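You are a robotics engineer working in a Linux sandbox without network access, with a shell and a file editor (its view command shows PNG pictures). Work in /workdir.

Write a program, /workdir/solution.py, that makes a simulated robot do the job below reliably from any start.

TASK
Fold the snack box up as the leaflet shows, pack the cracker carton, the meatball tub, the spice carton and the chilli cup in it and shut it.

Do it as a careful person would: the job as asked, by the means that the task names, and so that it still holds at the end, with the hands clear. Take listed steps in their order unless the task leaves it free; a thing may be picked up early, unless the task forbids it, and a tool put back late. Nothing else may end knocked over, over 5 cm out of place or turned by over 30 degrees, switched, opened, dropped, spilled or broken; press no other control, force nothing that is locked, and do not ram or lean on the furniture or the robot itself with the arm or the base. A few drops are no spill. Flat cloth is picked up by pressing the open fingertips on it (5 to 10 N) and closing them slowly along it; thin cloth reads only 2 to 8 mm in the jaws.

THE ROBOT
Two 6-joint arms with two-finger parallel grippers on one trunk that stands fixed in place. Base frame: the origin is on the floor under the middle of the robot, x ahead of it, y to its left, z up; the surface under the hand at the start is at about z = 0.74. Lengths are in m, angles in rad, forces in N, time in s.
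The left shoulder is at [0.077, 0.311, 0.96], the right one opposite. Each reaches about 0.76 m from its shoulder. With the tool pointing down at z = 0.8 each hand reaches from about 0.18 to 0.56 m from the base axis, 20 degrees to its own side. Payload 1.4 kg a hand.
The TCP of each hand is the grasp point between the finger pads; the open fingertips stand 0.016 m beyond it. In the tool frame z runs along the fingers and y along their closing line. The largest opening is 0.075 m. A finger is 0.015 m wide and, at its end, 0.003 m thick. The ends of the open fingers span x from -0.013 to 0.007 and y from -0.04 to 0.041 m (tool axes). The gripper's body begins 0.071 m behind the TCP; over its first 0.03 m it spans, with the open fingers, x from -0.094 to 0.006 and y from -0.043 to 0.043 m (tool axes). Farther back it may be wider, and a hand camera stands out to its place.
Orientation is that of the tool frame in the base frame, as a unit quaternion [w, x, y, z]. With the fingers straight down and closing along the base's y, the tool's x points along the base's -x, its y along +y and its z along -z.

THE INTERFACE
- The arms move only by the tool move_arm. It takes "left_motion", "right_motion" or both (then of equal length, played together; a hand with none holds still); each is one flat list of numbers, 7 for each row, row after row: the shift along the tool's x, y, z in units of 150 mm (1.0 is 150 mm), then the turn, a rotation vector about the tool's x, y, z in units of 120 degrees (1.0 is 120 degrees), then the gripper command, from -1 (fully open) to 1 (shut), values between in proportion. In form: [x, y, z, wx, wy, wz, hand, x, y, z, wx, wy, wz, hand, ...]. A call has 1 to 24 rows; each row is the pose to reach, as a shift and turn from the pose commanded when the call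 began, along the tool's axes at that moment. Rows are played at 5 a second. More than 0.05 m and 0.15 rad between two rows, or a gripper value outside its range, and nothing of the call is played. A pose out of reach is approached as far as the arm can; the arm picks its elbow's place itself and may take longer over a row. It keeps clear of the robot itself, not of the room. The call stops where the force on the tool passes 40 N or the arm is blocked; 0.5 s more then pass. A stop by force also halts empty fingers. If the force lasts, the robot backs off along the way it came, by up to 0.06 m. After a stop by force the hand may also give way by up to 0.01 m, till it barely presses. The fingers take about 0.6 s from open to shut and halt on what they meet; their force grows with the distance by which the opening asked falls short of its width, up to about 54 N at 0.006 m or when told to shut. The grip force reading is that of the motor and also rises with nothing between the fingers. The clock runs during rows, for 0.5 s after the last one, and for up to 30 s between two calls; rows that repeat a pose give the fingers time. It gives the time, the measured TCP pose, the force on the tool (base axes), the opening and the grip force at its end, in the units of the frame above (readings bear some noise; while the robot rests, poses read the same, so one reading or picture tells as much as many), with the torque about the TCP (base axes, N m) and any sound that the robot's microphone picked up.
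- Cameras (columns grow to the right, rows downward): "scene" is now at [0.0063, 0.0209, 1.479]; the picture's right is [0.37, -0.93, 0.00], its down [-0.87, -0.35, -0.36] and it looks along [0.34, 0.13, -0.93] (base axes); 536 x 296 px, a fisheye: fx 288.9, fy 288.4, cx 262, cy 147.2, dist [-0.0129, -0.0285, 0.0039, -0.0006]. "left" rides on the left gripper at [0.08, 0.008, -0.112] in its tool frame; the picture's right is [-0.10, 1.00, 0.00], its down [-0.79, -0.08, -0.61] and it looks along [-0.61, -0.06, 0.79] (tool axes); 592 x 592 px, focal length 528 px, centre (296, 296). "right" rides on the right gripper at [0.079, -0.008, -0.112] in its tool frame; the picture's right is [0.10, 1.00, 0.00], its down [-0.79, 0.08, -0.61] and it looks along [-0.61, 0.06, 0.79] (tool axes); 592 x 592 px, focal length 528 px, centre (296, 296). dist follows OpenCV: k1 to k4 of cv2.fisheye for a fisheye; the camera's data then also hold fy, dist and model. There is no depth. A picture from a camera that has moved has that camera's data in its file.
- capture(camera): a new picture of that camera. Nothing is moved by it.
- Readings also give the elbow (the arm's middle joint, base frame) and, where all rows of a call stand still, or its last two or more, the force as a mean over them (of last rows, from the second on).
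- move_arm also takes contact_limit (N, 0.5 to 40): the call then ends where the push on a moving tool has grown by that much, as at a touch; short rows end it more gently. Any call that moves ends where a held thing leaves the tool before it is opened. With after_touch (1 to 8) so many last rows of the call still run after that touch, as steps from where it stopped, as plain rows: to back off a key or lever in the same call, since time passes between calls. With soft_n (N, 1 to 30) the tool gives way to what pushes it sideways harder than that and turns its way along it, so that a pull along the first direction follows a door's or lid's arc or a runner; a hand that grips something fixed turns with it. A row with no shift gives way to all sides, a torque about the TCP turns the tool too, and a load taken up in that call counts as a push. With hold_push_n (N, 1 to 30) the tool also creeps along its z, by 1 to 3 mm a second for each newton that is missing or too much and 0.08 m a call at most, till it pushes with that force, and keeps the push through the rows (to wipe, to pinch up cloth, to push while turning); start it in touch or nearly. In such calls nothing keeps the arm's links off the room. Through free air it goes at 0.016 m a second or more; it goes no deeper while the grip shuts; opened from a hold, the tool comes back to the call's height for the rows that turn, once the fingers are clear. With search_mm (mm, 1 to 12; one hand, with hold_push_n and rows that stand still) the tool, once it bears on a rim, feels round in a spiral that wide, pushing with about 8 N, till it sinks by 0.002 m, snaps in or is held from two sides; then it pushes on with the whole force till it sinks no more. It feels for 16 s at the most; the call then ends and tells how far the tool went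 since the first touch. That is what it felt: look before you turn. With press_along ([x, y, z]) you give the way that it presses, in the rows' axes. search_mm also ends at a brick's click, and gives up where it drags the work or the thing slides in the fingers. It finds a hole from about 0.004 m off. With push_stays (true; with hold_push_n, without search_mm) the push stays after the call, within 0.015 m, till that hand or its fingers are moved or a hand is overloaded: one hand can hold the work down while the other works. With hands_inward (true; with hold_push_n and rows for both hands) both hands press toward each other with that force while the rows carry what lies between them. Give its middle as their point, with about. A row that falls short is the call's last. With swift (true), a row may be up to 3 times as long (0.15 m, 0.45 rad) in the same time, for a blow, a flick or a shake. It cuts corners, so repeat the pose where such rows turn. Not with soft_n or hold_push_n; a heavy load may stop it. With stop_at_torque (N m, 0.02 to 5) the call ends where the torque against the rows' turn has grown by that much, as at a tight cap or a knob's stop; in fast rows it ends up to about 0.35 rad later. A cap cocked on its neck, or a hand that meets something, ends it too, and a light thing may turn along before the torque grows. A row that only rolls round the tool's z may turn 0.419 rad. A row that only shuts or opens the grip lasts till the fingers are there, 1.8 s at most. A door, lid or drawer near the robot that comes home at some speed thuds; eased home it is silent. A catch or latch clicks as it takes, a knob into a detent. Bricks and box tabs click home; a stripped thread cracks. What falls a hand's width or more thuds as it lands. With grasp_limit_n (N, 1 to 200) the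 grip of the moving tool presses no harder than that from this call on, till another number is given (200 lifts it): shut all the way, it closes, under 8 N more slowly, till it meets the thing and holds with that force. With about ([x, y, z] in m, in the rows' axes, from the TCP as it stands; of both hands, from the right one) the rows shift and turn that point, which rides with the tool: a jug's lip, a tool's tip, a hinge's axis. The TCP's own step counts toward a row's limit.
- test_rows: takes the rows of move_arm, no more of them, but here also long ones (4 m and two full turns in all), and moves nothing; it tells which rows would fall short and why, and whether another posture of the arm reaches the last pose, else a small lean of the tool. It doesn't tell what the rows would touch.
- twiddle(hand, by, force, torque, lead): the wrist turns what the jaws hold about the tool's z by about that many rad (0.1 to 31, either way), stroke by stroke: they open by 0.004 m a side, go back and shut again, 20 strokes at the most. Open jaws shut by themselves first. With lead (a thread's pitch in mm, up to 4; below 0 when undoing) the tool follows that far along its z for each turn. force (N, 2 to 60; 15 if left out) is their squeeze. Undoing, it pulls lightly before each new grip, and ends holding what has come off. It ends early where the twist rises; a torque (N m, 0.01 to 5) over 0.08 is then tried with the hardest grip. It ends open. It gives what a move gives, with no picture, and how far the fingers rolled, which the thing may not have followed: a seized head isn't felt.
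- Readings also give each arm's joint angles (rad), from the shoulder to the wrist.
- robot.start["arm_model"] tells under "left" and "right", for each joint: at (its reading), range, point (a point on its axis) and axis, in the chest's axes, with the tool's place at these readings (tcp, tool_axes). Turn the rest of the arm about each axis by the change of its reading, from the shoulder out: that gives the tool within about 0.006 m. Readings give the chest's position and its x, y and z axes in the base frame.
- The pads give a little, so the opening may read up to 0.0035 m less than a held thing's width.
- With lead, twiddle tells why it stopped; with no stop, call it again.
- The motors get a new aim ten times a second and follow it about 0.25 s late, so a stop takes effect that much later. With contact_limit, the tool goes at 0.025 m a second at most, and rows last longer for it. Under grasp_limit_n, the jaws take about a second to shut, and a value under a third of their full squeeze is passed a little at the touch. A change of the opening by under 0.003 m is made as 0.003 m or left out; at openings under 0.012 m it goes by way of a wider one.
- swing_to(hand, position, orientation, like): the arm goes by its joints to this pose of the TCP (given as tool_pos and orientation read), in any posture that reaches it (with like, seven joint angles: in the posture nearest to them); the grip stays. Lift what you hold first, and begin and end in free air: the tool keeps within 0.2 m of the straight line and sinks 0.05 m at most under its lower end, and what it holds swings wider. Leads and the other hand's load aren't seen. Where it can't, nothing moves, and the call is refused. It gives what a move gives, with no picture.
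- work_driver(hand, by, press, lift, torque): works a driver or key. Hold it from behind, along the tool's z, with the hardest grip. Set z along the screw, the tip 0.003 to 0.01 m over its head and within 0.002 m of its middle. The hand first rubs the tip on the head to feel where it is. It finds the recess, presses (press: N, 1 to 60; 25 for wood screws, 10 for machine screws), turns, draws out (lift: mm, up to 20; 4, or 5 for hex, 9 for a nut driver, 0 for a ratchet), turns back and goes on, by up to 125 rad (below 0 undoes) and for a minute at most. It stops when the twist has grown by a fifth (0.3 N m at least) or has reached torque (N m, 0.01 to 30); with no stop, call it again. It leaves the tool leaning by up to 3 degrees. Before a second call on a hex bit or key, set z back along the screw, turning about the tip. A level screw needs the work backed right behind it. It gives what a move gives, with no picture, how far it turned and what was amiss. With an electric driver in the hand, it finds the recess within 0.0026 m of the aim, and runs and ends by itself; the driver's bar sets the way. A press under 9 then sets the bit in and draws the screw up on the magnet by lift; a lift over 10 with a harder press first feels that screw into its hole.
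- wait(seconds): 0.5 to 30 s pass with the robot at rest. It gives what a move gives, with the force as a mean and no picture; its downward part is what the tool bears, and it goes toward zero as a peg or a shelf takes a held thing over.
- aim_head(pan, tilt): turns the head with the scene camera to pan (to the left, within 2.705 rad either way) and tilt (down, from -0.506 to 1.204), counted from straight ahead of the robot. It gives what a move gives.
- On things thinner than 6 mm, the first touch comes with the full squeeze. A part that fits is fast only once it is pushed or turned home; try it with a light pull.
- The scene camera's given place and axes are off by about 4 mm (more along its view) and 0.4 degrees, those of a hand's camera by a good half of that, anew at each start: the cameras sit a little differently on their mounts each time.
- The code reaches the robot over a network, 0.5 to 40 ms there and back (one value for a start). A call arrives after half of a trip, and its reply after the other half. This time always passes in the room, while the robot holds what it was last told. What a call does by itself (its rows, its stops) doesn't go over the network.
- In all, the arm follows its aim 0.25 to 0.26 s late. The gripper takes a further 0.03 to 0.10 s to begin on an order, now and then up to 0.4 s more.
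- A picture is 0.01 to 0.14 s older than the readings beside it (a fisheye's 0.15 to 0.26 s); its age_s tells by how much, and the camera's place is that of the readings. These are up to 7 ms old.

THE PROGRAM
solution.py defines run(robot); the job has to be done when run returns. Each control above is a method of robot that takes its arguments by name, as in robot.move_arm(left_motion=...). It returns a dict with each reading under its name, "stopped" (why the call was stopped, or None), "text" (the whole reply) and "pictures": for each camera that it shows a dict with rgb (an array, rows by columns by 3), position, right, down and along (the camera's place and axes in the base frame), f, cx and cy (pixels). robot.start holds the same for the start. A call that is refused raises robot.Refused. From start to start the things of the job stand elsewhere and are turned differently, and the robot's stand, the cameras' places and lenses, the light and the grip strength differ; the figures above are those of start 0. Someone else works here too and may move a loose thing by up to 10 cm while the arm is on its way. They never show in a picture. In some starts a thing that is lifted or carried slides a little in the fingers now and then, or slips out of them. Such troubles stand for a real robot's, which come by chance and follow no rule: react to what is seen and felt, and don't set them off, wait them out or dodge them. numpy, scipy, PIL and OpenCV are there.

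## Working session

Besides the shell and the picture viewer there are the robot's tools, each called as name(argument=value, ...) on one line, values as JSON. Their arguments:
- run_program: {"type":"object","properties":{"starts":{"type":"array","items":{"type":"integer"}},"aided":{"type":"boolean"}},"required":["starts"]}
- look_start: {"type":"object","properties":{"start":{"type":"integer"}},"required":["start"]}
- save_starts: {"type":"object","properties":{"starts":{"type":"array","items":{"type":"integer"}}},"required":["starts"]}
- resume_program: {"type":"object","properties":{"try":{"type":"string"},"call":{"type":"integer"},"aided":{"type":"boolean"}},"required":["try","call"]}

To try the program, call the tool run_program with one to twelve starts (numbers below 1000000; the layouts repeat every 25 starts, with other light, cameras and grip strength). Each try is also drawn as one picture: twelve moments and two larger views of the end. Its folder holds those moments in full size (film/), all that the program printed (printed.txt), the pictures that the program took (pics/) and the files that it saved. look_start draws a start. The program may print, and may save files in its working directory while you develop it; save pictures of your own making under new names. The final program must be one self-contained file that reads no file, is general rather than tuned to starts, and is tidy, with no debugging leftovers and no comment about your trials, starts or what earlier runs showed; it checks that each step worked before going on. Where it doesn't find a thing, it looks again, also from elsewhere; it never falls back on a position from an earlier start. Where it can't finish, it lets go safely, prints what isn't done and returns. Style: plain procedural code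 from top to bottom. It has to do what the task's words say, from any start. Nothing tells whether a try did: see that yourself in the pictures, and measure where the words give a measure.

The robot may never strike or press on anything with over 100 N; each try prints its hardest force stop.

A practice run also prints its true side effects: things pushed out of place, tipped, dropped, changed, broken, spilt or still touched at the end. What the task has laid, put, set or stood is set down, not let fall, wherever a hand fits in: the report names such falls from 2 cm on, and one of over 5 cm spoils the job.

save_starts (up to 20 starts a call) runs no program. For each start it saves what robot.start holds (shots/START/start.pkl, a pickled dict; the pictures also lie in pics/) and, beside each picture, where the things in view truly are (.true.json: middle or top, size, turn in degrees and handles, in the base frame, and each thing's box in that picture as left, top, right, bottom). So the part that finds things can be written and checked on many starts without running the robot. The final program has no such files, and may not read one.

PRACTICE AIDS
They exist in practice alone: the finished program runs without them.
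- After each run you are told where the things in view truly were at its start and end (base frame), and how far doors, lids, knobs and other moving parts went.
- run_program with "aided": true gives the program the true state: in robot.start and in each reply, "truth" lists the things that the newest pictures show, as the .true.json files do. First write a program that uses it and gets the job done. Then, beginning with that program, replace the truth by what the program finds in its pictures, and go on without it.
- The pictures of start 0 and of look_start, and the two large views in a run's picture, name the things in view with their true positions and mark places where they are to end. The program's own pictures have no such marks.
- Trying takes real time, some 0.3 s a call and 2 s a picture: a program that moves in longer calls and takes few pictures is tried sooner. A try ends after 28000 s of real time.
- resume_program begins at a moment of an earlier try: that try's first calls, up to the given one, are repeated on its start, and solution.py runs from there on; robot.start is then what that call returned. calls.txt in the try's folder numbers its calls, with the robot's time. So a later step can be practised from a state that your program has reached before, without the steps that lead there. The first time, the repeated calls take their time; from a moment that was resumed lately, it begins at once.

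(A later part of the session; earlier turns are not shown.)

run_program(starts=[1009,1015,1018,1011,1001,1002,1004,1005,1006,1007,1012,1019], aided=true)

```text
start 1009: the program ran to its end; ended at 3154 s after 1324 calls; force stops 0; side effects: none; picture: runs/129_start1009/film.png
truly, at the start (base frame, m): snack box middle [0.341, -0.143, 0.741], turned -165.0 degrees; cracker carton middle [0.435, 0.145, 0.761], turned 178.0 degrees; snack box inside top [0.341, -0.145, 0.743], turned -165.0 degrees; meatball tub middle [0.502, 0.348, 0.762], turned 178.0 degrees; spice carton middle [0.498, 0.218, 0.76], turned 178.0 degrees; chilli cup middle [0.425, 0.285, 0.761], turned 178.0 degrees; snack box front wall middle [0.313, -0.04, 0.741], turned to -0.0 degrees (shut 90.0, open 0.0); snack box wall top middle [0.306, -0.013, 0.741], turned to -0.0 degrees (shut 90.0, open 0.0); snack box inner wall middle [0.299, 0.013, 0.741], turned to 0.0 degrees (shut 90.0, open 0.0); snack box right front ear middle [0.201, -0.069, 0.741], turned to -0.0 degrees (shut 90.0, open 0.0); snack box right side middle [0.229, -0.173, 0.741], turned to 0.0 degrees (shut 90.0, open 0.0); snack box left front ear middle [0.425, -0.009, 0.741], turned to -0.0 degrees (shut 90.0, open 0.0); snack box left side middle [0.453, -0.113, 0.741], turned to 0.0 degrees (shut 90.0, open 0.0); snack box back wall middle [0.368, -0.246, 0.741], turned to -0.0 degrees (shut 90.0, open 0.0); snack box right back ear middle [0.256, -0.275, 0.741], turned to 0.0 degrees (shut 90.0, open 0.0); goods board middle [0.464, 0.249, 0.746], turned 178.0 degrees
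truly, at the end (base frame, m): snack box middle [0.379, -0.164, 0.741], turned -174.0 degrees; cracker carton middle [0.348, -0.196, 0.755], turned -86.0 degrees; snack box inside top [0.379, -0.166, 0.743], turned -174.0 degrees; meatball tub middle [0.43, 0.176, 0.762], turned -4.0 degrees; spice carton middle [0.501, 0.22, 0.76], turned 178.0 degrees; chilli cup middle [0.428, 0.287, 0.761], turned 179.0 degrees; goods board middle [0.464, 0.249, 0.746], turned 178.0 degrees; snack box wall top middle [0.37, -0.086, 0.791], turned to 83.4 degrees (shut 90.0, open 0.0); snack box front wall middle [0.37, -0.083, 0.766], turned to 89.5 degrees (shut 90.0, open 0.0); snack box lid flap middle [0.404, -0.395, 0.884], turned to 54.8 degrees (shut 90.0, open 0.0); snack box right lid wing middle [0.311, -0.344, 0.826], turned to 89.3 degrees (shut 90.0, open 0.0); snack box left side middle [0.47, -0.154, 0.766], turned to 89.8 degrees (shut 90.0, open 0.0); snack box lid middle [0.399, -0.345, 0.81], turned to 29.0 degrees (shut 90.0, open 0.0); snack box right side middle [0.288, -0.174, 0.766], turned to 89.4 degrees (shut 90.0, open 0.0); snack box leaflet middle [0.678, -0.151, 0.873], turned -99.0 degrees; snack box left back ear middle [0.452, -0.239, 0.766], turned to 80.5 degrees (shut 90.0, open 0.0)
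truly, parts that move: snack box front wall turns from 90 (shut) to 0 (open) degrees: -0 at the start, -1.6 to 91.7 on the way, 89.5 at the end; snack box wall top turns from 90 (shut) to 0 (open) degrees: -0 at the start, -0.1 to 96.9 on the way, 83.4 at the end; snack box inner wall turns from 90 (shut) to 0 (open) degrees: 0 at the start, 0 to 108.8 on the way, 95.7 at the end; snack box right front ear turns from 90 (shut) to 0 (open) degrees: -0 at the start, -11.9 to 114.9 on the way, 89.6 at the end; snack box right side turns from 90 (shut) to 0 (open) degrees: 0 at the start, 0 to 142.6 on the way, 89.4 at the end; snack box left front ear turns from 90 (shut) to 0 (open) degrees: -0 at the start, -12.6 to 116 on the way, 89.6 at the end; snack box left side turns from 90 (shut) to 0 (open) degrees: 0 at the start, 0 to 143 on the way, 89.8 at the end; snack box back wall turns from 90 (shut) to 0 (open) degrees: -0 at the start, -2.2 to 73.8 on the way, 16.5 at the end

start 1015: the program ran to its end; ended at 3230 s after 1347 calls; force stops 0; side effects: snack crackers was dropped, not set down; cracker carton was let fall 5 cm into its place; picture: runs/129_start1015/film.png
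truly, at the start (base frame, m): snack box middle [0.413, -0.307, 0.741], turned 157.0 degrees; cracker carton middle [0.474, -0.013, 0.761], turned -169.0 degrees; snack box inside top [0.412, -0.308, 0.743], turned 157.0 degrees; meatball tub middle [0.495, 0.199, 0.762], turned -169.0 degrees; spice carton middle [0.519, 0.072, 0.76], turned -169.0 degrees; chilli cup middle [0.433, 0.122, 0.761], turned -169.0 degrees; snack box right side middle [0.306, -0.262, 0.741], turned to 0.0 degrees (shut 90.0, open 0.0); snack box right front ear middle [0.348, -0.163, 0.741], turned to -0.0 degrees (shut 90.0, open 0.0); snack box front wall middle [0.454, -0.209, 0.741], turned to -0.0 degrees (shut 90.0, open 0.0); snack box wall top middle [0.465, -0.183, 0.741], turned to -0.0 degrees (shut 90.0, open 0.0); snack box right back ear middle [0.265, -0.359, 0.741], turned to 0.0 degrees (shut 90.0, open 0.0); snack box inner wall middle [0.476, -0.158, 0.741], turned to 0.0 degrees (shut 90.0, open 0.0); goods board middle [0.479, 0.095, 0.746], turned -169.0 degrees; snack box back wall middle [0.372, -0.405, 0.741], turned to -0.0 degrees (shut 90.0, open 0.0); snack box left side middle [0.52, -0.352, 0.741], turned to 0.0 degrees (shut 90.0, open 0.0); snack box left front ear middle [0.562, -0.253, 0.741], turned to -0.0 degrees (shut 90.0, open 0.0)
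truly, at the end (base frame, m): snack box middle [0.375, -0.162, 0.741], turned -173.0 degrees; cracker carton middle [0.345, -0.186, 0.755], turned 97.0 degrees; snack box inside top [0.376, -0.164, 0.743], turned -173.0 degrees; meatball tub middle [0.373, -0.119, 0.756], turned -105.0 degrees; spice carton middle [0.519, 0.072, 0.76], turned -169.0 degrees; chilli cup middle [0.433, 0.122, 0.761], turned -169.0 degrees; snack box lid flap middle [0.398, -0.344, 0.921], turned to 55.6 degrees (shut 90.0, open 0.0); snack box right lid wing middle [0.306, -0.315, 0.846], turned to 88.9 degrees (shut 90.0, open 0.0); snack box lid middle [0.395, -0.319, 0.835], turned to 33.0 degrees (shut 90.0, open 0.0)
truly, parts that move: snack box right side turns from 90 (shut) to 0 (open) degrees: 0 at the start, 0 to 143.1 on the way, 89 at the end; snack box right front ear turns from 90 (shut) to 0 (open) degrees: -0 at the start, -13.2 to 114.4 on the way, 89.6 at the end; snack box front wall turns from 90 (shut) to 0 (open) degrees: -0 at the start, -0.1 to 90.7 on the way, 89.5 at the end; snack box wall top turns from 90 (shut) to 0 (open) degrees: -0 at the start, -0.1 to 97 on the way, 83.1 at the end; snack box right back ear turns from 90 (shut) to 0 (open) degrees: 0 at the start, -13.3 to 172 on the way, 91.4 at the end; snack box inner wall turns from 90 (shut) to 0 (open) degrees: 0 at the start, 0 to 105.9 on the way, 96 at the end; snack box back wall turns from 90 (shut) to 0 (open) degrees: -0 at the start, -2.7 to 75 on the way, 30.3 at the end; snack box left side turns from 90 (shut) to 0 (open) degrees: 0 at the start, 0 to 142.9 on the way, 89.2 at the end

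start 1018: the program ran to its end; ended at 2385 s after 1095 calls; force stops 0; side effects: none; picture: runs/129_start1018/film.png
truly, at the start (base frame, m): snack box middle [0.496, -0.228, 0.741], turned 167.0 degrees; cracker carton middle [0.488, 0.103, 0.761], turned 96.0 degrees; snack box inside top [0.495, -0.23, 0.743], turned 167.0 degrees; meatball tub middle [0.698, 0.064, 0.762], turned 96.0 degrees; spice carton middle [0.569, 0.051, 0.76], turned 96.0 degrees; chilli cup middle [0.626, 0.133, 0.761], turned 96.0 degrees; snack box right side middle [0.382, -0.203, 0.741], turned to 0.0 degrees (shut 90.0, open 0.0); snack box right back ear middle [0.36, -0.307, 0.741], turned to 0.0 degrees (shut 90.0, open 0.0); snack box back wall middle [0.473, -0.332, 0.741], turned to -0.0 degrees (shut 90.0, open 0.0); snack box right front ear middle [0.406, -0.098, 0.741], turned to -0.0 degrees (shut 90.0, open 0.0); snack box right lid wing middle [0.347, -0.411, 0.741], turned to 0.0 degrees (shut 90.0, open 0.0); snack box front wall middle [0.519, -0.125, 0.741], turned to -0.0 degrees (shut 90.0, open 0.0); snack box lid middle [0.451, -0.431, 0.741], turned to 0.0 degrees (shut 90.0, open 0.0); snack box wall top middle [0.525, -0.098, 0.741], turned to -0.0 degrees (shut 90.0, open 0.0); snack box left side middle [0.609, -0.254, 0.741], turned to 0.0 degrees (shut 90.0, open 0.0); snack box inner wall middle [0.531, -0.071, 0.741], turned to 0.0 degrees (shut 90.0, open 0.0)
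truly, at the end (base frame, m): snack box middle [0.373, -0.15, 0.741], turned -175.0 degrees; cracker carton middle [0.338, -0.189, 0.755], turned 95.0 degrees; snack box inside top [0.373, -0.152, 0.743], turned -175.0 degrees; meatball tub middle [0.41, -0.183, 0.756], turned 73.0 degrees; spice carton middle [0.411, -0.124, 0.754], turned 5.0 degrees; chilli cup middle [0.332, -0.126, 0.755], turned 16.0 degrees; snack box right back ear middle [0.315, -0.234, 0.766], turned to 89.5 degrees (shut 90.0, open 0.0)
truly, parts that move: snack box right side turns from 90 (shut) to 0 (open) degrees: 0 at the start, 0 to 142.8 on the way, 89.7 at the end; snack box right back ear turns from 90 (shut) to 0 (open) degrees: 0 at the start, -12.6 to 172 on the way, 89.5 at the end; snack box back wall turns from 90 (shut) to 0 (open) degrees: -0 at the start, -2.9 to 90.6 on the way, 87.6 at the end; snack box right front ear turns from 90 (shut) to 0 (open) degrees: -0 at the start, -12.5 to 115 on the way, 89.6 at the end; snack box right lid wing turns from 90 (shut) to 0 (open) degrees: 0 at the start, -1.7 to 172 on the way, 89.7 at the end; snack box front wall turns from 90 (shut) to 0 (open) degrees: -0 at the start, -1.5 to 90.6 on the way, 89.4 at the end; snack box lid turns from 90 (shut) to 0 (open) degrees: 0 at the start, -1 to 95 on the way, 94.9 at the end; snack box wall top turns from 90 (shut) to 0 (open) degrees: -0 at the start, -0.1 to 97.4 on the way, 87.3 at the end

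start 1011: the program ran to its end; ended at 3026 s after 1264 calls; force stops 0; side effects: none; picture: runs/129_start1011/film.png
truly, at the start (base frame, m): snack box middle [0.398, -0.169, 0.741], turned 176.0 degrees; cracker carton middle [0.569, 0.106, 0.761], turned -114.0 degrees; snack box inside top [0.398, -0.171, 0.743], turned 176.0 degrees; meatball tub middle [0.406, 0.244, 0.762], turned -114.0 degrees; spice carton middle [0.525, 0.191, 0.76], turned -114.0 degrees; chilli cup middle [0.435, 0.149, 0.761], turned -114.0 degrees; snack box right front ear middle [0.29, -0.053, 0.741], turned to -0.0 degrees (shut 90.0, open 0.0); snack box right side middle [0.282, -0.16, 0.741], turned to 0.0 degrees (shut 90.0, open 0.0); snack box front wall middle [0.406, -0.063, 0.741], turned to -0.0 degrees (shut 90.0, open 0.0); snack box wall top middle [0.408, -0.035, 0.741], turned to -0.0 degrees (shut 90.0, open 0.0); goods board middle [0.483, 0.171, 0.746], turned -114.0 degrees; snack box inner wall middle [0.41, -0.008, 0.741], turned to -0.0 degrees (shut 90.0, open 0.0); snack box right back ear middle [0.274, -0.266, 0.741], turned to 0.0 degrees (shut 90.0, open 0.0); snack box back wall middle [0.39, -0.275, 0.741], turned to -0.0 degrees (shut 90.0, open 0.0); snack box left front ear middle [0.521, -0.071, 0.741], turned to -0.0 degrees (shut 90.0, open 0.0); snack box left side middle [0.514, -0.178, 0.741], turned to 0.0 degrees (shut 90.0, open 0.0)
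truly, at the end (base frame, m): snack box middle [0.37, -0.162, 0.741], turned -177.0 degrees; cracker carton middle [0.323, -0.197, 0.755], turned -89.0 degrees; snack box inside top [0.37, -0.164, 0.743], turned -177.0 degrees; meatball tub middle [0.356, -0.127, 0.769], turned 42.0 degrees; spice carton middle [0.524, 0.191, 0.76], turned -113.0 degrees; chilli cup middle [0.435, 0.149, 0.761], turned -114.0 degrees; snack box lid flap middle [0.381, -0.354, 0.915], turned to 56.7 degrees (shut 90.0, open 0.0); snack box right lid wing middle [0.292, -0.316, 0.843], turned to 90.5 degrees (shut 90.0, open 0.0); snack box lid middle [0.38, -0.325, 0.831], turned to 32.7 degrees (shut 90.0, open 0.0); snack box left lid wing middle [0.465, -0.305, 0.843], turned to 90.9 degrees (shut 90.0, open 0.0)
truly, parts that move: snack box right front ear turns from 90 (shut) to 0 (open) degrees: -0 at the start, -11.3 to 115.6 on the way, 89.6 at the end; snack box right side turns from 90 (shut) to 0 (open) degrees: 0 at the start, 0 to 142.2 on the way, 90.7 at the end; snack box front wall turns from 90 (shut) to 0 (open) degrees: -0 at the start, -1.5 to 90.6 on the way, 89.5 at the end; snack box wall top turns from 90 (shut) to 0 (open) degrees: -0 at the start, -0.1 to 96.9 on the way, 83.5 at the end; snack box inner wall turns from 90 (shut) to 0 (open) degrees: -0 at the start, -0 to 109.7 on the way, 95.6 at the end; snack box right back ear turns from 90 (shut) to 0 (open) degrees: 0 at the start, -11.5 to 172 on the way, 92.2 at the end; snack box back wall turns from 90 (shut) to 0 (open) degrees: -0 at the start, -1.7 to 73.6 on the way, 27.5 at the end; snack box left front ear turns from 90 (shut) to 0 (open) degrees: -0 at the start, -12.6 to 116.4 on the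 way, 89.6 at the end

start 1001: the program ran to its end; ended at 2991 s after 1283 calls; force stops 0; side effects: none; picture: runs/129_start1001/film.png
truly, at the start (base frame, m): snack box middle [0.396, -0.327, 0.741], turned -175.0 degrees; cracker carton middle [0.386, 0.115, 0.761], turned 101.0 degrees; snack box inside top [0.396, -0.328, 0.743], turned -175.0 degrees; meatball tub middle [0.599, 0.094, 0.762], turned 101.0 degrees; spice carton middle [0.471, 0.07, 0.76], turned 101.0 degrees; chilli cup middle [0.521, 0.155, 0.761], turned 101.0 degrees; snack box wall top middle [0.386, -0.193, 0.741], turned to -0.0 degrees (shut 90.0, open 0.0); snack box inner wall middle [0.383, -0.165, 0.741], turned to 0.0 degrees (shut 90.0, open 0.0); snack box front wall middle [0.388, -0.221, 0.741], turned to -0.0 degrees (shut 90.0, open 0.0); snack box right front ear middle [0.272, -0.229, 0.741], turned to -0.0 degrees (shut 90.0, open 0.0); snack box right side middle [0.28, -0.336, 0.741], turned to 0.0 degrees (shut 90.0, open 0.0); snack box left front ear middle [0.503, -0.21, 0.741], turned to -0.0 degrees (shut 90.0, open 0.0); snack box left side middle [0.512, -0.317, 0.741], turned to 0.0 degrees (shut 90.0, open 0.0); snack box back wall middle [0.405, -0.432, 0.741], turned to -0.0 degrees (shut 90.0, open 0.0); snack box right back ear middle [0.289, -0.441, 0.741], turned to 0.0 degrees (shut 90.0, open 0.0); snack box left back ear middle [0.52, -0.423, 0.741], turned to 0.0 degrees (shut 90.0, open 0.0)
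truly, at the end (base frame, m): snack box middle [0.378, -0.176, 0.741], turned -178.0 degrees; cracker carton middle [0.329, -0.208, 0.755], turned -89.0 degrees; snack box inside top [0.378, -0.178, 0.743], turned -178.0 degrees; meatball tub middle [0.376, -0.131, 0.756], turned -73.0 degrees; spice carton middle [0.471, 0.07, 0.76], turned 101.0 degrees; chilli cup middle [0.521, 0.153, 0.761], turned 101.0 degrees; snack box lid flap middle [0.385, -0.359, 0.92], turned to 55.2 degrees (shut 90.0, open 0.0); snack box right lid wing middle [0.297, -0.322, 0.846], turned to 91.5 degrees (shut 90.0, open 0.0); snack box lid middle [0.384, -0.335, 0.834], turned to 33.8 degrees (shut 90.0, open 0.0); snack box left lid wing middle [0.47, -0.316, 0.846], turned to 90.8 degrees (shut 90.0, open 0.0); snack box right back ear middle [0.317, -0.256, 0.766], turned to 91.2 degrees (shut 90.0, open 0.0)
truly, parts that move: snack box wall top turns from 90 (shut) to 0 (open) degrees: -0 at the start, -0.2 to 97.2 on the way, 83.5 at the end; snack box inner wall turns from 90 (shut) to 0 (open) degrees: 0 at the start, 0 to 105.9 on the way, 95.6 at the end; snack box front wall turns from 90 (shut) to 0 (open) degrees: -0 at the start, -1.7 to 91.1 on the way, 89.4 at the end; snack box right front ear turns from 90 (shut) to 0 (open) degrees: -0 at the start, -16.6 to 114.7 on the way, 89.6 at the end; snack box right side turns from 90 (shut) to 0 (open) degrees: 0 at the start, 0 to 144.7 on the way, 89.2 at the end; snack box left front ear turns from 90 (shut) to 0 (open) degrees: -0 at the start, -11.2 to 115.7 on the way, 89.6 at the end; snack box left side turns from 90 (shut) to 0 (open) degrees: 0 at the start, 0 to 142.4 on the way, 89.2 at the end; snack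 box back wall turns from 90 (shut) to 0 (open) degrees: -0 at the start, -2.3 to 74.5 on the way, 29.7 at the end

start 1002: the program ran to its end; ended at 3155 s after 1250 calls; force stops 1, the hardest at 40 N; side effects: snack meatballs was dropped, not set down; meatball tub was let fall 7 cm into its place; picture: runs/129_start1002/film.png
truly, at the start (base frame, m): snack box middle [0.458, -0.087, 0.741], turned -168.0 degrees; cracker carton middle [0.523, 0.216, 0.761], turned -153.0 degrees; snack box inside top [0.458, -0.088, 0.743], turned -168.0 degrees; meatball tub middle [0.483, 0.426, 0.762], turned -153.0 degrees; spice carton middle [0.542, 0.31, 0.76], turned -153.0 degrees; chilli cup middle [0.445, 0.334, 0.761], turned -153.0 degrees; snack box right front ear middle [0.322, -0.006, 0.741], turned to -0.0 degrees (shut 90.0, open 0.0); snack box right side middle [0.344, -0.111, 0.741], turned to 0.0 degrees (shut 90.0, open 0.0); snack box front wall middle [0.436, 0.017, 0.741], turned to -0.0 degrees (shut 90.0, open 0.0); snack box wall top middle [0.43, 0.044, 0.741], turned to -0.0 degrees (shut 90.0, open 0.0); snack box inner wall middle [0.424, 0.071, 0.741], turned to 0.0 degrees (shut 90.0, open 0.0); goods board middle [0.497, 0.321, 0.746], turned -153.0 degrees; snack box right back ear middle [0.367, -0.214, 0.741], turned to 0.0 degrees (shut 90.0, open 0.0); snack box back wall middle [0.48, -0.191, 0.741], turned to -0.0 degrees (shut 90.0, open 0.0); snack box left front ear middle [0.549, 0.043, 0.741], turned to -0.0 degrees (shut 90.0, open 0.0); snack box left side middle [0.572, -0.062, 0.741], turned to 0.0 degrees (shut 90.0, open 0.0)
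truly, at the end (base frame, m): snack box middle [0.372, 0.206, 0.751], turned 161.0 degrees; cracker carton middle [0.312, 0.177, 0.759], turned -113.0 degrees; snack box inside top [0.371, 0.204, 0.752], turned 161.0 degrees; meatball tub middle [0.406, 0.143, 0.76], turned -15.0 degrees; spice carton middle [0.542, 0.31, 0.76], turned -153.0 degrees; chilli cup middle [0.445, 0.334, 0.761], turned -153.0 degrees; snack box right front ear middle [0.339, 0.297, 0.783], turned to 89.6 degrees (shut 90.0, open 0.0); snack box wall top middle [0.396, 0.274, 0.809], turned to 83.1 degrees (shut 90.0, open 0.0); snack box front wall middle [0.398, 0.28, 0.785], turned to 89.5 degrees (shut 90.0, open 0.0); snack box inner wall middle [0.395, 0.273, 0.785], turned to 96.0 degrees (shut 90.0, open 0.0); snack box right side middle [0.285, 0.233, 0.775], turned to 91.5 degrees (shut 90.0, open 0.0); goods board middle [0.497, 0.321, 0.746], turned -153.0 degrees; snack box right back ear middle [0.285, 0.149, 0.765], turned to 87.1 degrees (shut 90.0, open 0.0)
truly, parts that move: snack box right front ear turns from 90 (shut) to 0 (open) degrees: -0 at the start, -10.2 to 114.6 on the way, 89.6 at the end; snack box right side turns from 90 (shut) to 0 (open) degrees: 0 at the start, 0 to 141.7 on the way, 91.5 at the end; snack box front wall turns from 90 (shut) to 0 (open) degrees: -0 at the start, -0.5 to 90.6 on the way, 89.5 at the end; snack box wall top turns from 90 (shut) to 0 (open) degrees: -0 at the start, -0.1 to 97 on the way, 83.1 at the end; snack box inner wall turns from 90 (shut) to 0 (open) degrees: 0 at the start, 0 to 108.4 on the way, 96 at the end; snack box right back ear turns from 90 (shut) to 0 (open) degrees: 0 at the start, -10.3 to 172 on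 the way, 87.1 at the end; snack box back wall turns from 90 (shut) to 0 (open) degrees: -0 at the start, -2.1 to 74.5 on the way, 24.1 at the end; snack box left front ear turns from 90 (shut) to 0 (open) degrees: -0 at the start, -11.4 to 115.6 on the way, 89.6 at the end

start 1004: the program ran to its end; ended at 2897 s after 1223 calls; force stops 0; side effects: none; picture: runs/129_start1004/film.png
truly, at the start (base frame, m): snack box middle [0.392, -0.187, 0.741], turned -180.0 degrees; cracker carton middle [0.344, 0.103, 0.761], turned 144.0 degrees; snack box inside top [0.392, -0.189, 0.743], turned -180.0 degrees; meatball tub middle [0.513, 0.233, 0.762], turned 144.0 degrees; spice carton middle [0.437, 0.128, 0.76], turned 144.0 degrees; chilli cup middle [0.414, 0.225, 0.761], turned 144.0 degrees; snack box right side middle [0.275, -0.187, 0.741], turned to 0.0 degrees (shut 90.0, open 0.0); snack box right front ear middle [0.275, -0.08, 0.741], turned to -0.0 degrees (shut 90.0, open 0.0); snack box front wall middle [0.391, -0.081, 0.741], turned to -0.0 degrees (shut 90.0, open 0.0); snack box wall top middle [0.391, -0.053, 0.741], turned to -0.0 degrees (shut 90.0, open 0.0); snack box inner wall middle [0.391, -0.025, 0.741], turned to -0.0 degrees (shut 90.0, open 0.0); snack box right back ear middle [0.276, -0.293, 0.741], turned to 0.0 degrees (shut 90.0, open 0.0); snack box back wall middle [0.392, -0.293, 0.741], turned to -0.0 degrees (shut 90.0, open 0.0); snack box left side middle [0.508, -0.186, 0.741], turned to 0.0 degrees (shut 90.0, open 0.0); snack box left front ear middle [0.507, -0.079, 0.741], turned to -0.0 degrees (shut 90.0, open 0.0); snack box left back ear middle [0.508, -0.292, 0.741], turned to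 0.0 degrees (shut 90.0, open 0.0)
truly, at the end (base frame, m): snack box middle [0.384, -0.159, 0.741], turned -175.0 degrees; cracker carton middle [0.344, -0.192, 0.755], turned 93.0 degrees; snack box inside top [0.384, -0.161, 0.743], turned -175.0 degrees; meatball tub middle [0.354, -0.113, 0.769], turned -170.0 degrees; spice carton middle [0.439, 0.13, 0.76], turned 144.0 degrees; chilli cup middle [0.414, 0.225, 0.761], turned 144.0 degrees; snack box lid flap middle [0.403, -0.37, 0.902], turned to 55.3 degrees (shut 90.0, open 0.0); snack box right lid wing middle [0.312, -0.326, 0.836], turned to 91.0 degrees (shut 90.0, open 0.0); snack box lid middle [0.4, -0.331, 0.822], turned to 30.7 degrees (shut 90.0, open 0.0)
truly, parts that move: snack box right side turns from 90 (shut) to 0 (open) degrees: 0 at the start, 0 to 141.2 on the way, 89.4 at the end; snack box right front ear turns from 90 (shut) to 0 (open) degrees: -0 at the start, -9.2 to 115 on the way, 89.6 at the end; snack box front wall turns from 90 (shut) to 0 (open) degrees: -0 at the start, -0.2 to 90.9 on the way, 89.4 at the end; snack box wall top turns from 90 (shut) to 0 (open) degrees: -0 at the start, -0.1 to 97.2 on the way, 85.1 at the end; snack box inner wall turns from 90 (shut) to 0 (open) degrees: -0 at the start, -0 to 108.9 on the way, 94.1 at the end; snack box right back ear turns from 90 (shut) to 0 (open) degrees: 0 at the start, -9.3 to 172 on the way, 92.1 at the end; snack box back wall turns from 90 (shut) to 0 (open) degrees: -0 at the start, -2.4 to 74.2 on the way, 22.6 at the end; snack box left side turns from 90 (shut) to 0 (open) degrees: 0 at the start, -0.1 to 141.7 on the way, 88.9 at the end

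start 1005: the program ran to its end; ended at 2661 s after 1201 calls; force stops 0; side effects: none; picture: runs/129_start1005/film.png
truly, at the start (base frame, m): snack box middle [0.527, -0.183, 0.741], turned 151.0 degrees; cracker carton middle [0.509, 0.14, 0.761], turned 173.0 degrees; snack box inside top [0.526, -0.184, 0.743], turned 151.0 degrees; meatball tub middle [0.593, 0.336, 0.762], turned 173.0 degrees; spice carton middle [0.578, 0.207, 0.76], turned 173.0 degrees; chilli cup middle [0.511, 0.281, 0.761], turned 173.0 degrees; snack box right side middle [0.426, -0.127, 0.741], turned to 0.0 degrees (shut 90.0, open 0.0); snack box right back ear middle [0.375, -0.219, 0.741], turned to 0.0 degrees (shut 90.0, open 0.0); snack box right front ear middle [0.478, -0.033, 0.741], turned to -0.0 degrees (shut 90.0, open 0.0); snack box right lid wing middle [0.333, -0.316, 0.741], turned to 0.0 degrees (shut 90.0, open 0.0); goods board middle [0.547, 0.241, 0.746], turned 173.0 degrees; snack box back wall middle [0.476, -0.276, 0.741], turned to -0.0 degrees (shut 90.0, open 0.0); snack box front wall middle [0.579, -0.09, 0.741], turned to -0.0 degrees (shut 90.0, open 0.0); snack box lid middle [0.427, -0.364, 0.741], turned to 0.0 degrees (shut 90.0, open 0.0); snack box wall top middle [0.592, -0.066, 0.741], turned to -0.0 degrees (shut 90.0, open 0.0); snack box inner wall middle [0.606, -0.042, 0.741], turned to 0.0 degrees (shut 90.0, open 0.0)
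truly, at the end (base frame, m): snack box middle [0.378, -0.148, 0.741], turned -177.0 degrees; cracker carton middle [0.34, -0.184, 0.755], turned -85.0 degrees; snack box inside top [0.378, -0.15, 0.743], turned -177.0 degrees; meatball tub middle [0.418, -0.184, 0.756], turned -2.0 degrees; spice carton middle [0.417, -0.12, 0.754], turned 4.0 degrees; chilli cup middle [0.34, -0.121, 0.755], turned 56.0 degrees; snack box right back ear middle [0.318, -0.229, 0.766], turned to 89.5 degrees (shut 90.0, open 0.0)
truly, parts that move: snack box right side turns from 90 (shut) to 0 (open) degrees: 0 at the start, 0 to 143.2 on the way, 89.7 at the end; snack box right back ear turns from 90 (shut) to 0 (open) degrees: 0 at the start, -13.4 to 172 on the way, 89.5 at the end; snack box right front ear turns from 90 (shut) to 0 (open) degrees: -0 at the start, -13.3 to 115.7 on the way, 89.6 at the end; snack box right lid wing turns from 90 (shut) to 0 (open) degrees: 0 at the start, -0.2 to 172 on the way, 90.3 at the end; snack box back wall turns from 90 (shut) to 0 (open) degrees: -0 at the start, -2.1 to 90.5 on the way, 87.6 at the end; snack box front wall turns from 90 (shut) to 0 (open) degrees: -0 at the start, -0.4 to 90.6 on the way, 89.4 at the end; snack box lid turns from 90 (shut) to 0 (open) degrees: 0 at the start, -1.3 to 94.9 on the way, 94.9 at the end; snack box wall top turns from 90 (shut) to 0 (open) degrees: -0 at the start, -0.1 to 97 on the way, 86.8 at the end

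start 1006: the program ran to its end; ended at 2385 s after 1087 calls; force stops 0; side effects: snack spice was dropped, not set down; spice carton was let fall 6 cm into its place; picture: runs/129_start1006/film.png
truly, at the start (base frame, m): snack box middle [0.338, -0.075, 0.741], turned -160.0 degrees; cracker carton middle [0.463, 0.372, 0.761], turned 5.0 degrees; snack box inside top [0.338, -0.077, 0.743], turned -160.0 degrees; meatball tub middle [0.42, 0.163, 0.762], turned 5.0 degrees; spice carton middle [0.409, 0.292, 0.76], turned 5.0 degrees; chilli cup middle [0.489, 0.234, 0.761], turned 5.0 degrees; snack box front wall middle [0.301, 0.024, 0.741], turned to -0.0 degrees (shut 90.0, open 0.0); snack box wall top middle [0.291, 0.05, 0.741], turned to -0.0 degrees (shut 90.0, open 0.0); snack box right front ear middle [0.191, -0.015, 0.741], turned to -0.0 degrees (shut 90.0, open 0.0); snack box right side middle [0.229, -0.116, 0.741], turned to 0.0 degrees (shut 90.0, open 0.0); snack box inner wall middle [0.281, 0.076, 0.741], turned to 0.0 degrees (shut 90.0, open 0.0); snack box left front ear middle [0.409, 0.066, 0.741], turned to -0.0 degrees (shut 90.0, open 0.0); snack box left side middle [0.447, -0.035, 0.741], turned to 0.0 degrees (shut 90.0, open 0.0); snack box back wall middle [0.375, -0.175, 0.741], turned to -0.0 degrees (shut 90.0, open 0.0); snack box right back ear middle [0.266, -0.215, 0.741], turned to 0.0 degrees (shut 90.0, open 0.0); snack box left back ear middle [0.483, -0.134, 0.741], turned to 0.0 degrees (shut 90.0, open 0.0)
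truly, at the end (base frame, m): snack box middle [0.379, -0.15, 0.741], turned -176.0 degrees; cracker carton middle [0.344, -0.187, 0.755], turned 94.0 degrees; snack box inside top [0.379, -0.152, 0.743], turned -176.0 degrees; meatball tub middle [0.419, -0.186, 0.756], turned -165.0 degrees; spice carton middle [0.417, -0.124, 0.754], turned -86.0 degrees; chilli cup middle [0.341, -0.124, 0.755], turned -73.0 degrees; goods board middle [0.447, 0.265, 0.746], turned 5.0 degrees; snack box right back ear middle [0.321, -0.233, 0.766], turned to 89.5 degrees (shut 90.0, open 0.0)
truly, parts that move: snack box front wall turns from 90 (shut) to 0 (open) degrees: -0 at the start, -1.9 to 90.6 on the way, 89.4 at the end; snack box wall top turns from 90 (shut) to 0 (open) degrees: -0 at the start, -0.4 to 97.3 on the way, 87.6 at the end; snack box right front ear turns from 90 (shut) to 0 (open) degrees: -0 at the start, -12.4 to 114.7 on the way, 89.6 at the end; snack box right side turns from 90 (shut) to 0 (open) degrees: 0 at the start, 0 to 142.9 on the way, 89.7 at the end; snack box inner wall turns from 90 (shut) to 0 (open) degrees: 0 at the start, -0.1 to 108.2 on the way, 91.6 at the end; snack box left front ear turns from 90 (shut) to 0 (open) degrees: -0 at the start, -12.4 to 115.9 on the way, 89.6 at the end; snack box left side turns from 90 (shut) to 0 (open) degrees: 0 at the start, -0.1 to 143 on the way, 89.7 at the end; snack box back wall turns from 90 (shut) to 0 (open) degrees: -0 at the start, -1.9 to 90.5 on the way, 87.6 at the end

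start 1007: the program ran to its end; ended at 2492 s after 1117 calls; force stops 0; side effects: none; picture: runs/129_start1007/film.png
truly, at the start (base frame, m): snack box middle [0.42, -0.213, 0.741], turned -171.0 degrees; cracker carton middle [0.431, 0.198, 0.761], turned 98.0 degrees; snack box inside top [0.421, -0.215, 0.743], turned -171.0 degrees; meatball tub middle [0.642, 0.168, 0.762], turned 98.0 degrees; spice carton middle [0.513, 0.149, 0.76], turned 98.0 degrees; chilli cup middle [0.567, 0.233, 0.761], turned 98.0 degrees; snack box right front ear middle [0.289, -0.124, 0.741], turned to -0.0 degrees (shut 90.0, open 0.0); snack box front wall middle [0.404, -0.108, 0.741], turned to -0.0 degrees (shut 90.0, open 0.0); snack box wall top middle [0.4, -0.081, 0.741], turned to -0.0 degrees (shut 90.0, open 0.0); snack box inner wall middle [0.396, -0.054, 0.741], turned to -0.0 degrees (shut 90.0, open 0.0); snack box right side middle [0.305, -0.231, 0.741], turned to 0.0 degrees (shut 90.0, open 0.0); snack box left front ear middle [0.519, -0.09, 0.741], turned to -0.0 degrees (shut 90.0, open 0.0); snack box right back ear middle [0.321, -0.335, 0.741], turned to 0.0 degrees (shut 90.0, open 0.0); snack box left side middle [0.535, -0.196, 0.741], turned to 0.0 degrees (shut 90.0, open 0.0); snack box back wall middle [0.436, -0.318, 0.741], turned to -0.0 degrees (shut 90.0, open 0.0); snack box left back ear middle [0.551, -0.301, 0.741], turned to 0.0 degrees (shut 90.0, open 0.0)
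truly, at the end (base frame, m): snack box middle [0.373, -0.15, 0.741], turned -177.0 degrees; cracker carton middle [0.337, -0.189, 0.755], turned 93.0 degrees; snack box inside top [0.373, -0.152, 0.743], turned -177.0 degrees; meatball tub middle [0.408, -0.187, 0.756], turned 31.0 degrees; spice carton middle [0.411, -0.123, 0.754], turned 3.0 degrees; chilli cup middle [0.332, -0.119, 0.755], turned 143.0 degrees; snack box right back ear middle [0.313, -0.232, 0.766], turned to 89.6 degrees (shut 90.0, open 0.0)
truly, parts that move: snack box right front ear turns from 90 (shut) to 0 (open) degrees: -0 at the start, -12.6 to 107.2 on the way, 89.6 at the end; snack box front wall turns from 90 (shut) to 0 (open) degrees: -0 at the start, -1.6 to 91.1 on the way, 89.5 at the end; snack box wall top turns from 90 (shut) to 0 (open) degrees: -0 at the start, -0.2 to 97 on the way, 82.3 at the end; snack box inner wall turns from 90 (shut) to 0 (open) degrees: -0 at the start, -0 to 109.9 on the way, 96.8 at the end; snack box right side turns from 90 (shut) to 0 (open) degrees: 0 at the start, 0 to 142.9 on the way, 89.7 at the end; snack box left front ear turns from 90 (shut) to 0 (open) degrees: -0 at the start, -11.7 to 116 on the way, 89.6 at the end; snack box right back ear turns from 90 (shut) to 0 (open) degrees: 0 at the start, -12.7 to 172 on the way, 89.6 at the end; snack box left side turns from 90 (shut) to 0 (open) degrees: 0 at the start, -0.1 to 142.7 on the way, 89.7 at the end

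start 1012: the program ran to its end; ended at 3010 s after 1280 calls; force stops 0; side effects: none; picture: runs/129_start1012/film.png
truly, at the start (base frame, m): snack box middle [0.384, -0.107, 0.741], turned 177.0 degrees; cracker carton middle [0.383, 0.253, 0.761], turned 102.0 degrees; snack box inside top [0.384, -0.109, 0.743], turned 177.0 degrees; meatball tub middle [0.596, 0.238, 0.762], turned 102.0 degrees; spice carton middle [0.469, 0.211, 0.76], turned 102.0 degrees; chilli cup middle [0.517, 0.298, 0.761], turned 102.0 degrees; snack box right front ear middle [0.274, 0.006, 0.741], turned to -0.0 degrees (shut 90.0, open 0.0); snack box right side middle [0.268, -0.101, 0.741], turned to 0.0 degrees (shut 90.0, open 0.0); snack box front wall middle [0.39, -0.001, 0.741], turned to -0.0 degrees (shut 90.0, open 0.0); snack box wall top middle [0.392, 0.027, 0.741], turned to -0.0 degrees (shut 90.0, open 0.0); snack box inner wall middle [0.393, 0.054, 0.741], turned to 0.0 degrees (shut 90.0, open 0.0); snack box right back ear middle [0.263, -0.207, 0.741], turned to 0.0 degrees (shut 90.0, open 0.0); snack box back wall middle [0.379, -0.213, 0.741], turned to -0.0 degrees (shut 90.0, open 0.0); snack box left front ear middle [0.506, -0.006, 0.741], turned to -0.0 degrees (shut 90.0, open 0.0); snack box left side middle [0.5, -0.113, 0.741], turned to 0.0 degrees (shut 90.0, open 0.0); goods board middle [0.491, 0.251, 0.746], turned 102.0 degrees
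truly, at the end (base frame, m): snack box middle [0.379, -0.164, 0.741], turned -176.0 degrees; cracker carton middle [0.341, -0.192, 0.755], turned 92.0 degrees; snack box inside top [0.379, -0.166, 0.743], turned -176.0 degrees; meatball tub middle [0.43, -0.105, 0.769], turned -178.0 degrees; spice carton middle [0.47, 0.211, 0.76], turned 102.0 degrees; chilli cup middle [0.517, 0.298, 0.761], turned 102.0 degrees; snack box lid flap middle [0.392, -0.372, 0.905], turned to 54.6 degrees (shut 90.0, open 0.0); snack box right lid wing middle [0.301, -0.326, 0.838], turned to 88.7 degrees (shut 90.0, open 0.0); snack box lid middle [0.39, -0.334, 0.824], turned to 30.8 degrees (shut 90.0, open 0.0); snack box left lid wing middle [0.476, -0.315, 0.838], turned to 87.8 degrees (shut 90.0, open 0.0)
truly, parts that move: snack box right front ear turns from 90 (shut) to 0 (open) degrees: -0 at the start, -10.5 to 115.6 on the way, 89.6 at the end; snack box right side turns from 90 (shut) to 0 (open) degrees: 0 at the start, 0 to 142 on the way, 90.6 at the end; snack box front wall turns from 90 (shut) to 0 (open) degrees: -0 at the start, -0.8 to 91.1 on the way, 89.4 at the end; snack box wall top turns from 90 (shut) to 0 (open) degrees: -0 at the start, -0.1 to 97.4 on the way, 88.2 at the end; snack box inner wall turns from 90 (shut) to 0 (open) degrees: 0 at the start, 0 to 108.5 on the way, 91 at the end; snack box right back ear turns from 90 (shut) to 0 (open) degrees: 0 at the start, -10.6 to 172 on the way, 90.9 at the end; snack box back wall turns from 90 (shut) to 0 (open) degrees: -0 at the start, -2.6 to 76.6 on the way, 24 at the end; snack box left front ear turns from 90 (shut) to 0 (open) degrees: -0 at the start, -11.2 to 116 on the way, 89.6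 at the end

start 1019: the program ran to its end; ended at 3052 s after 1270 calls; force stops 0; side effects: snack meatballs was dropped, not set down; snack crackers was dropped, not set down; cracker carton was let fall 7 cm into its place; meatball tub was let fall 6 cm into its place; picture: runs/129_start1019/film.png
truly, at the start (base frame, m): snack box middle [0.282, -0.237, 0.741], turned 164.0 degrees; cracker carton middle [0.384, 0.095, 0.761], turned 100.0 degrees; snack box inside top [0.282, -0.238, 0.743], turned 164.0 degrees; meatball tub middle [0.596, 0.07, 0.762], turned 100.0 degrees; spice carton middle [0.468, 0.048, 0.76], turned 100.0 degrees; chilli cup middle [0.52, 0.133, 0.761], turned 100.0 degrees; goods board middle [0.492, 0.088, 0.746], turned 100.0 degrees; snack box front wall middle [0.311, -0.134, 0.741], turned to -0.0 degrees (shut 90.0, open 0.0); snack box wall top middle [0.318, -0.107, 0.741], turned to -0.0 degrees (shut 90.0, open 0.0); snack box inner wall middle [0.326, -0.081, 0.741], turned to -0.0 degrees (shut 90.0, open 0.0); snack box right front ear middle [0.199, -0.102, 0.741], turned to -0.0 degrees (shut 90.0, open 0.0); snack box right side middle [0.17, -0.205, 0.741], turned to -0.0 degrees (shut 90.0, open 0.0); snack box left front ear middle [0.423, -0.164, 0.741], turned to -0.0 degrees (shut 90.0, open 0.0); snack box left side middle [0.394, -0.268, 0.741], turned to 0.0 degrees (shut 90.0, open 0.0); snack box back wall middle [0.254, -0.339, 0.741], turned to -0.0 degrees (shut 90.0, open 0.0); snack box left back ear middle [0.366, -0.37, 0.741], turned to 0.0 degrees (shut 90.0, open 0.0)
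truly, at the end (base frame, m): snack box middle [0.376, -0.159, 0.741], turned -177.0 degrees; cracker carton middle [0.333, -0.197, 0.755], turned 92.0 degrees; snack box inside top [0.376, -0.161, 0.743], turned -177.0 degrees; meatball tub middle [0.502, -0.04, 0.753], turned 56.0 degrees; spice carton middle [0.468, 0.048, 0.76], turned 100.0 degrees; chilli cup middle [0.52, 0.133, 0.761], turned 100.0 degrees; snack box lid flap middle [0.387, -0.345, 0.917], turned to 55.2 degrees (shut 90.0, open 0.0); snack box right lid wing middle [0.298, -0.31, 0.843], turned to 91.2 degrees (shut 90.0, open 0.0); snack box lid middle [0.386, -0.32, 0.831], turned to 36.8 degrees (shut 90.0, open 0.0); snack box left lid wing middle [0.472, -0.299, 0.843], turned to 89.7 degrees (shut 90.0, open 0.0)
truly, parts that move: snack box front wall turns from 90 (shut) to 0 (open) degrees: -0 at the start, -0.3 to 90.6 on the way, 89.5 at the end; snack box wall top turns from 90 (shut) to 0 (open) degrees: -0 at the start, -0.1 to 97.2 on the way, 82.9 at the end; snack box inner wall turns from 90 (shut) to 0 (open) degrees: -0 at the start, -0 to 105.9 on the way, 96.2 at the end; snack box right front ear turns from 90 (shut) to 0 (open) degrees: -0 at the start, -11.6 to 114.8 on the way, 89.6 at the end; snack box right side turns from 90 (shut) to 0 (open) degrees: -0 at the start, -0 to 142.4 on the way, 88.8 at the end; snack box left front ear turns from 90 (shut) to 0 (open) degrees: -0 at the start, -12.1 to 115.6 on the way, 89.6 at the end; snack box left side turns from 90 (shut) to 0 (open) degrees: 0 at the start, 0 to 142.9 on the way, 90.6 at the end; snack box back wall turns from 90 (shut) to 0 (open) degrees: -0 at the start, -2.4 to 74.2 on the way, 26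 at the end
```

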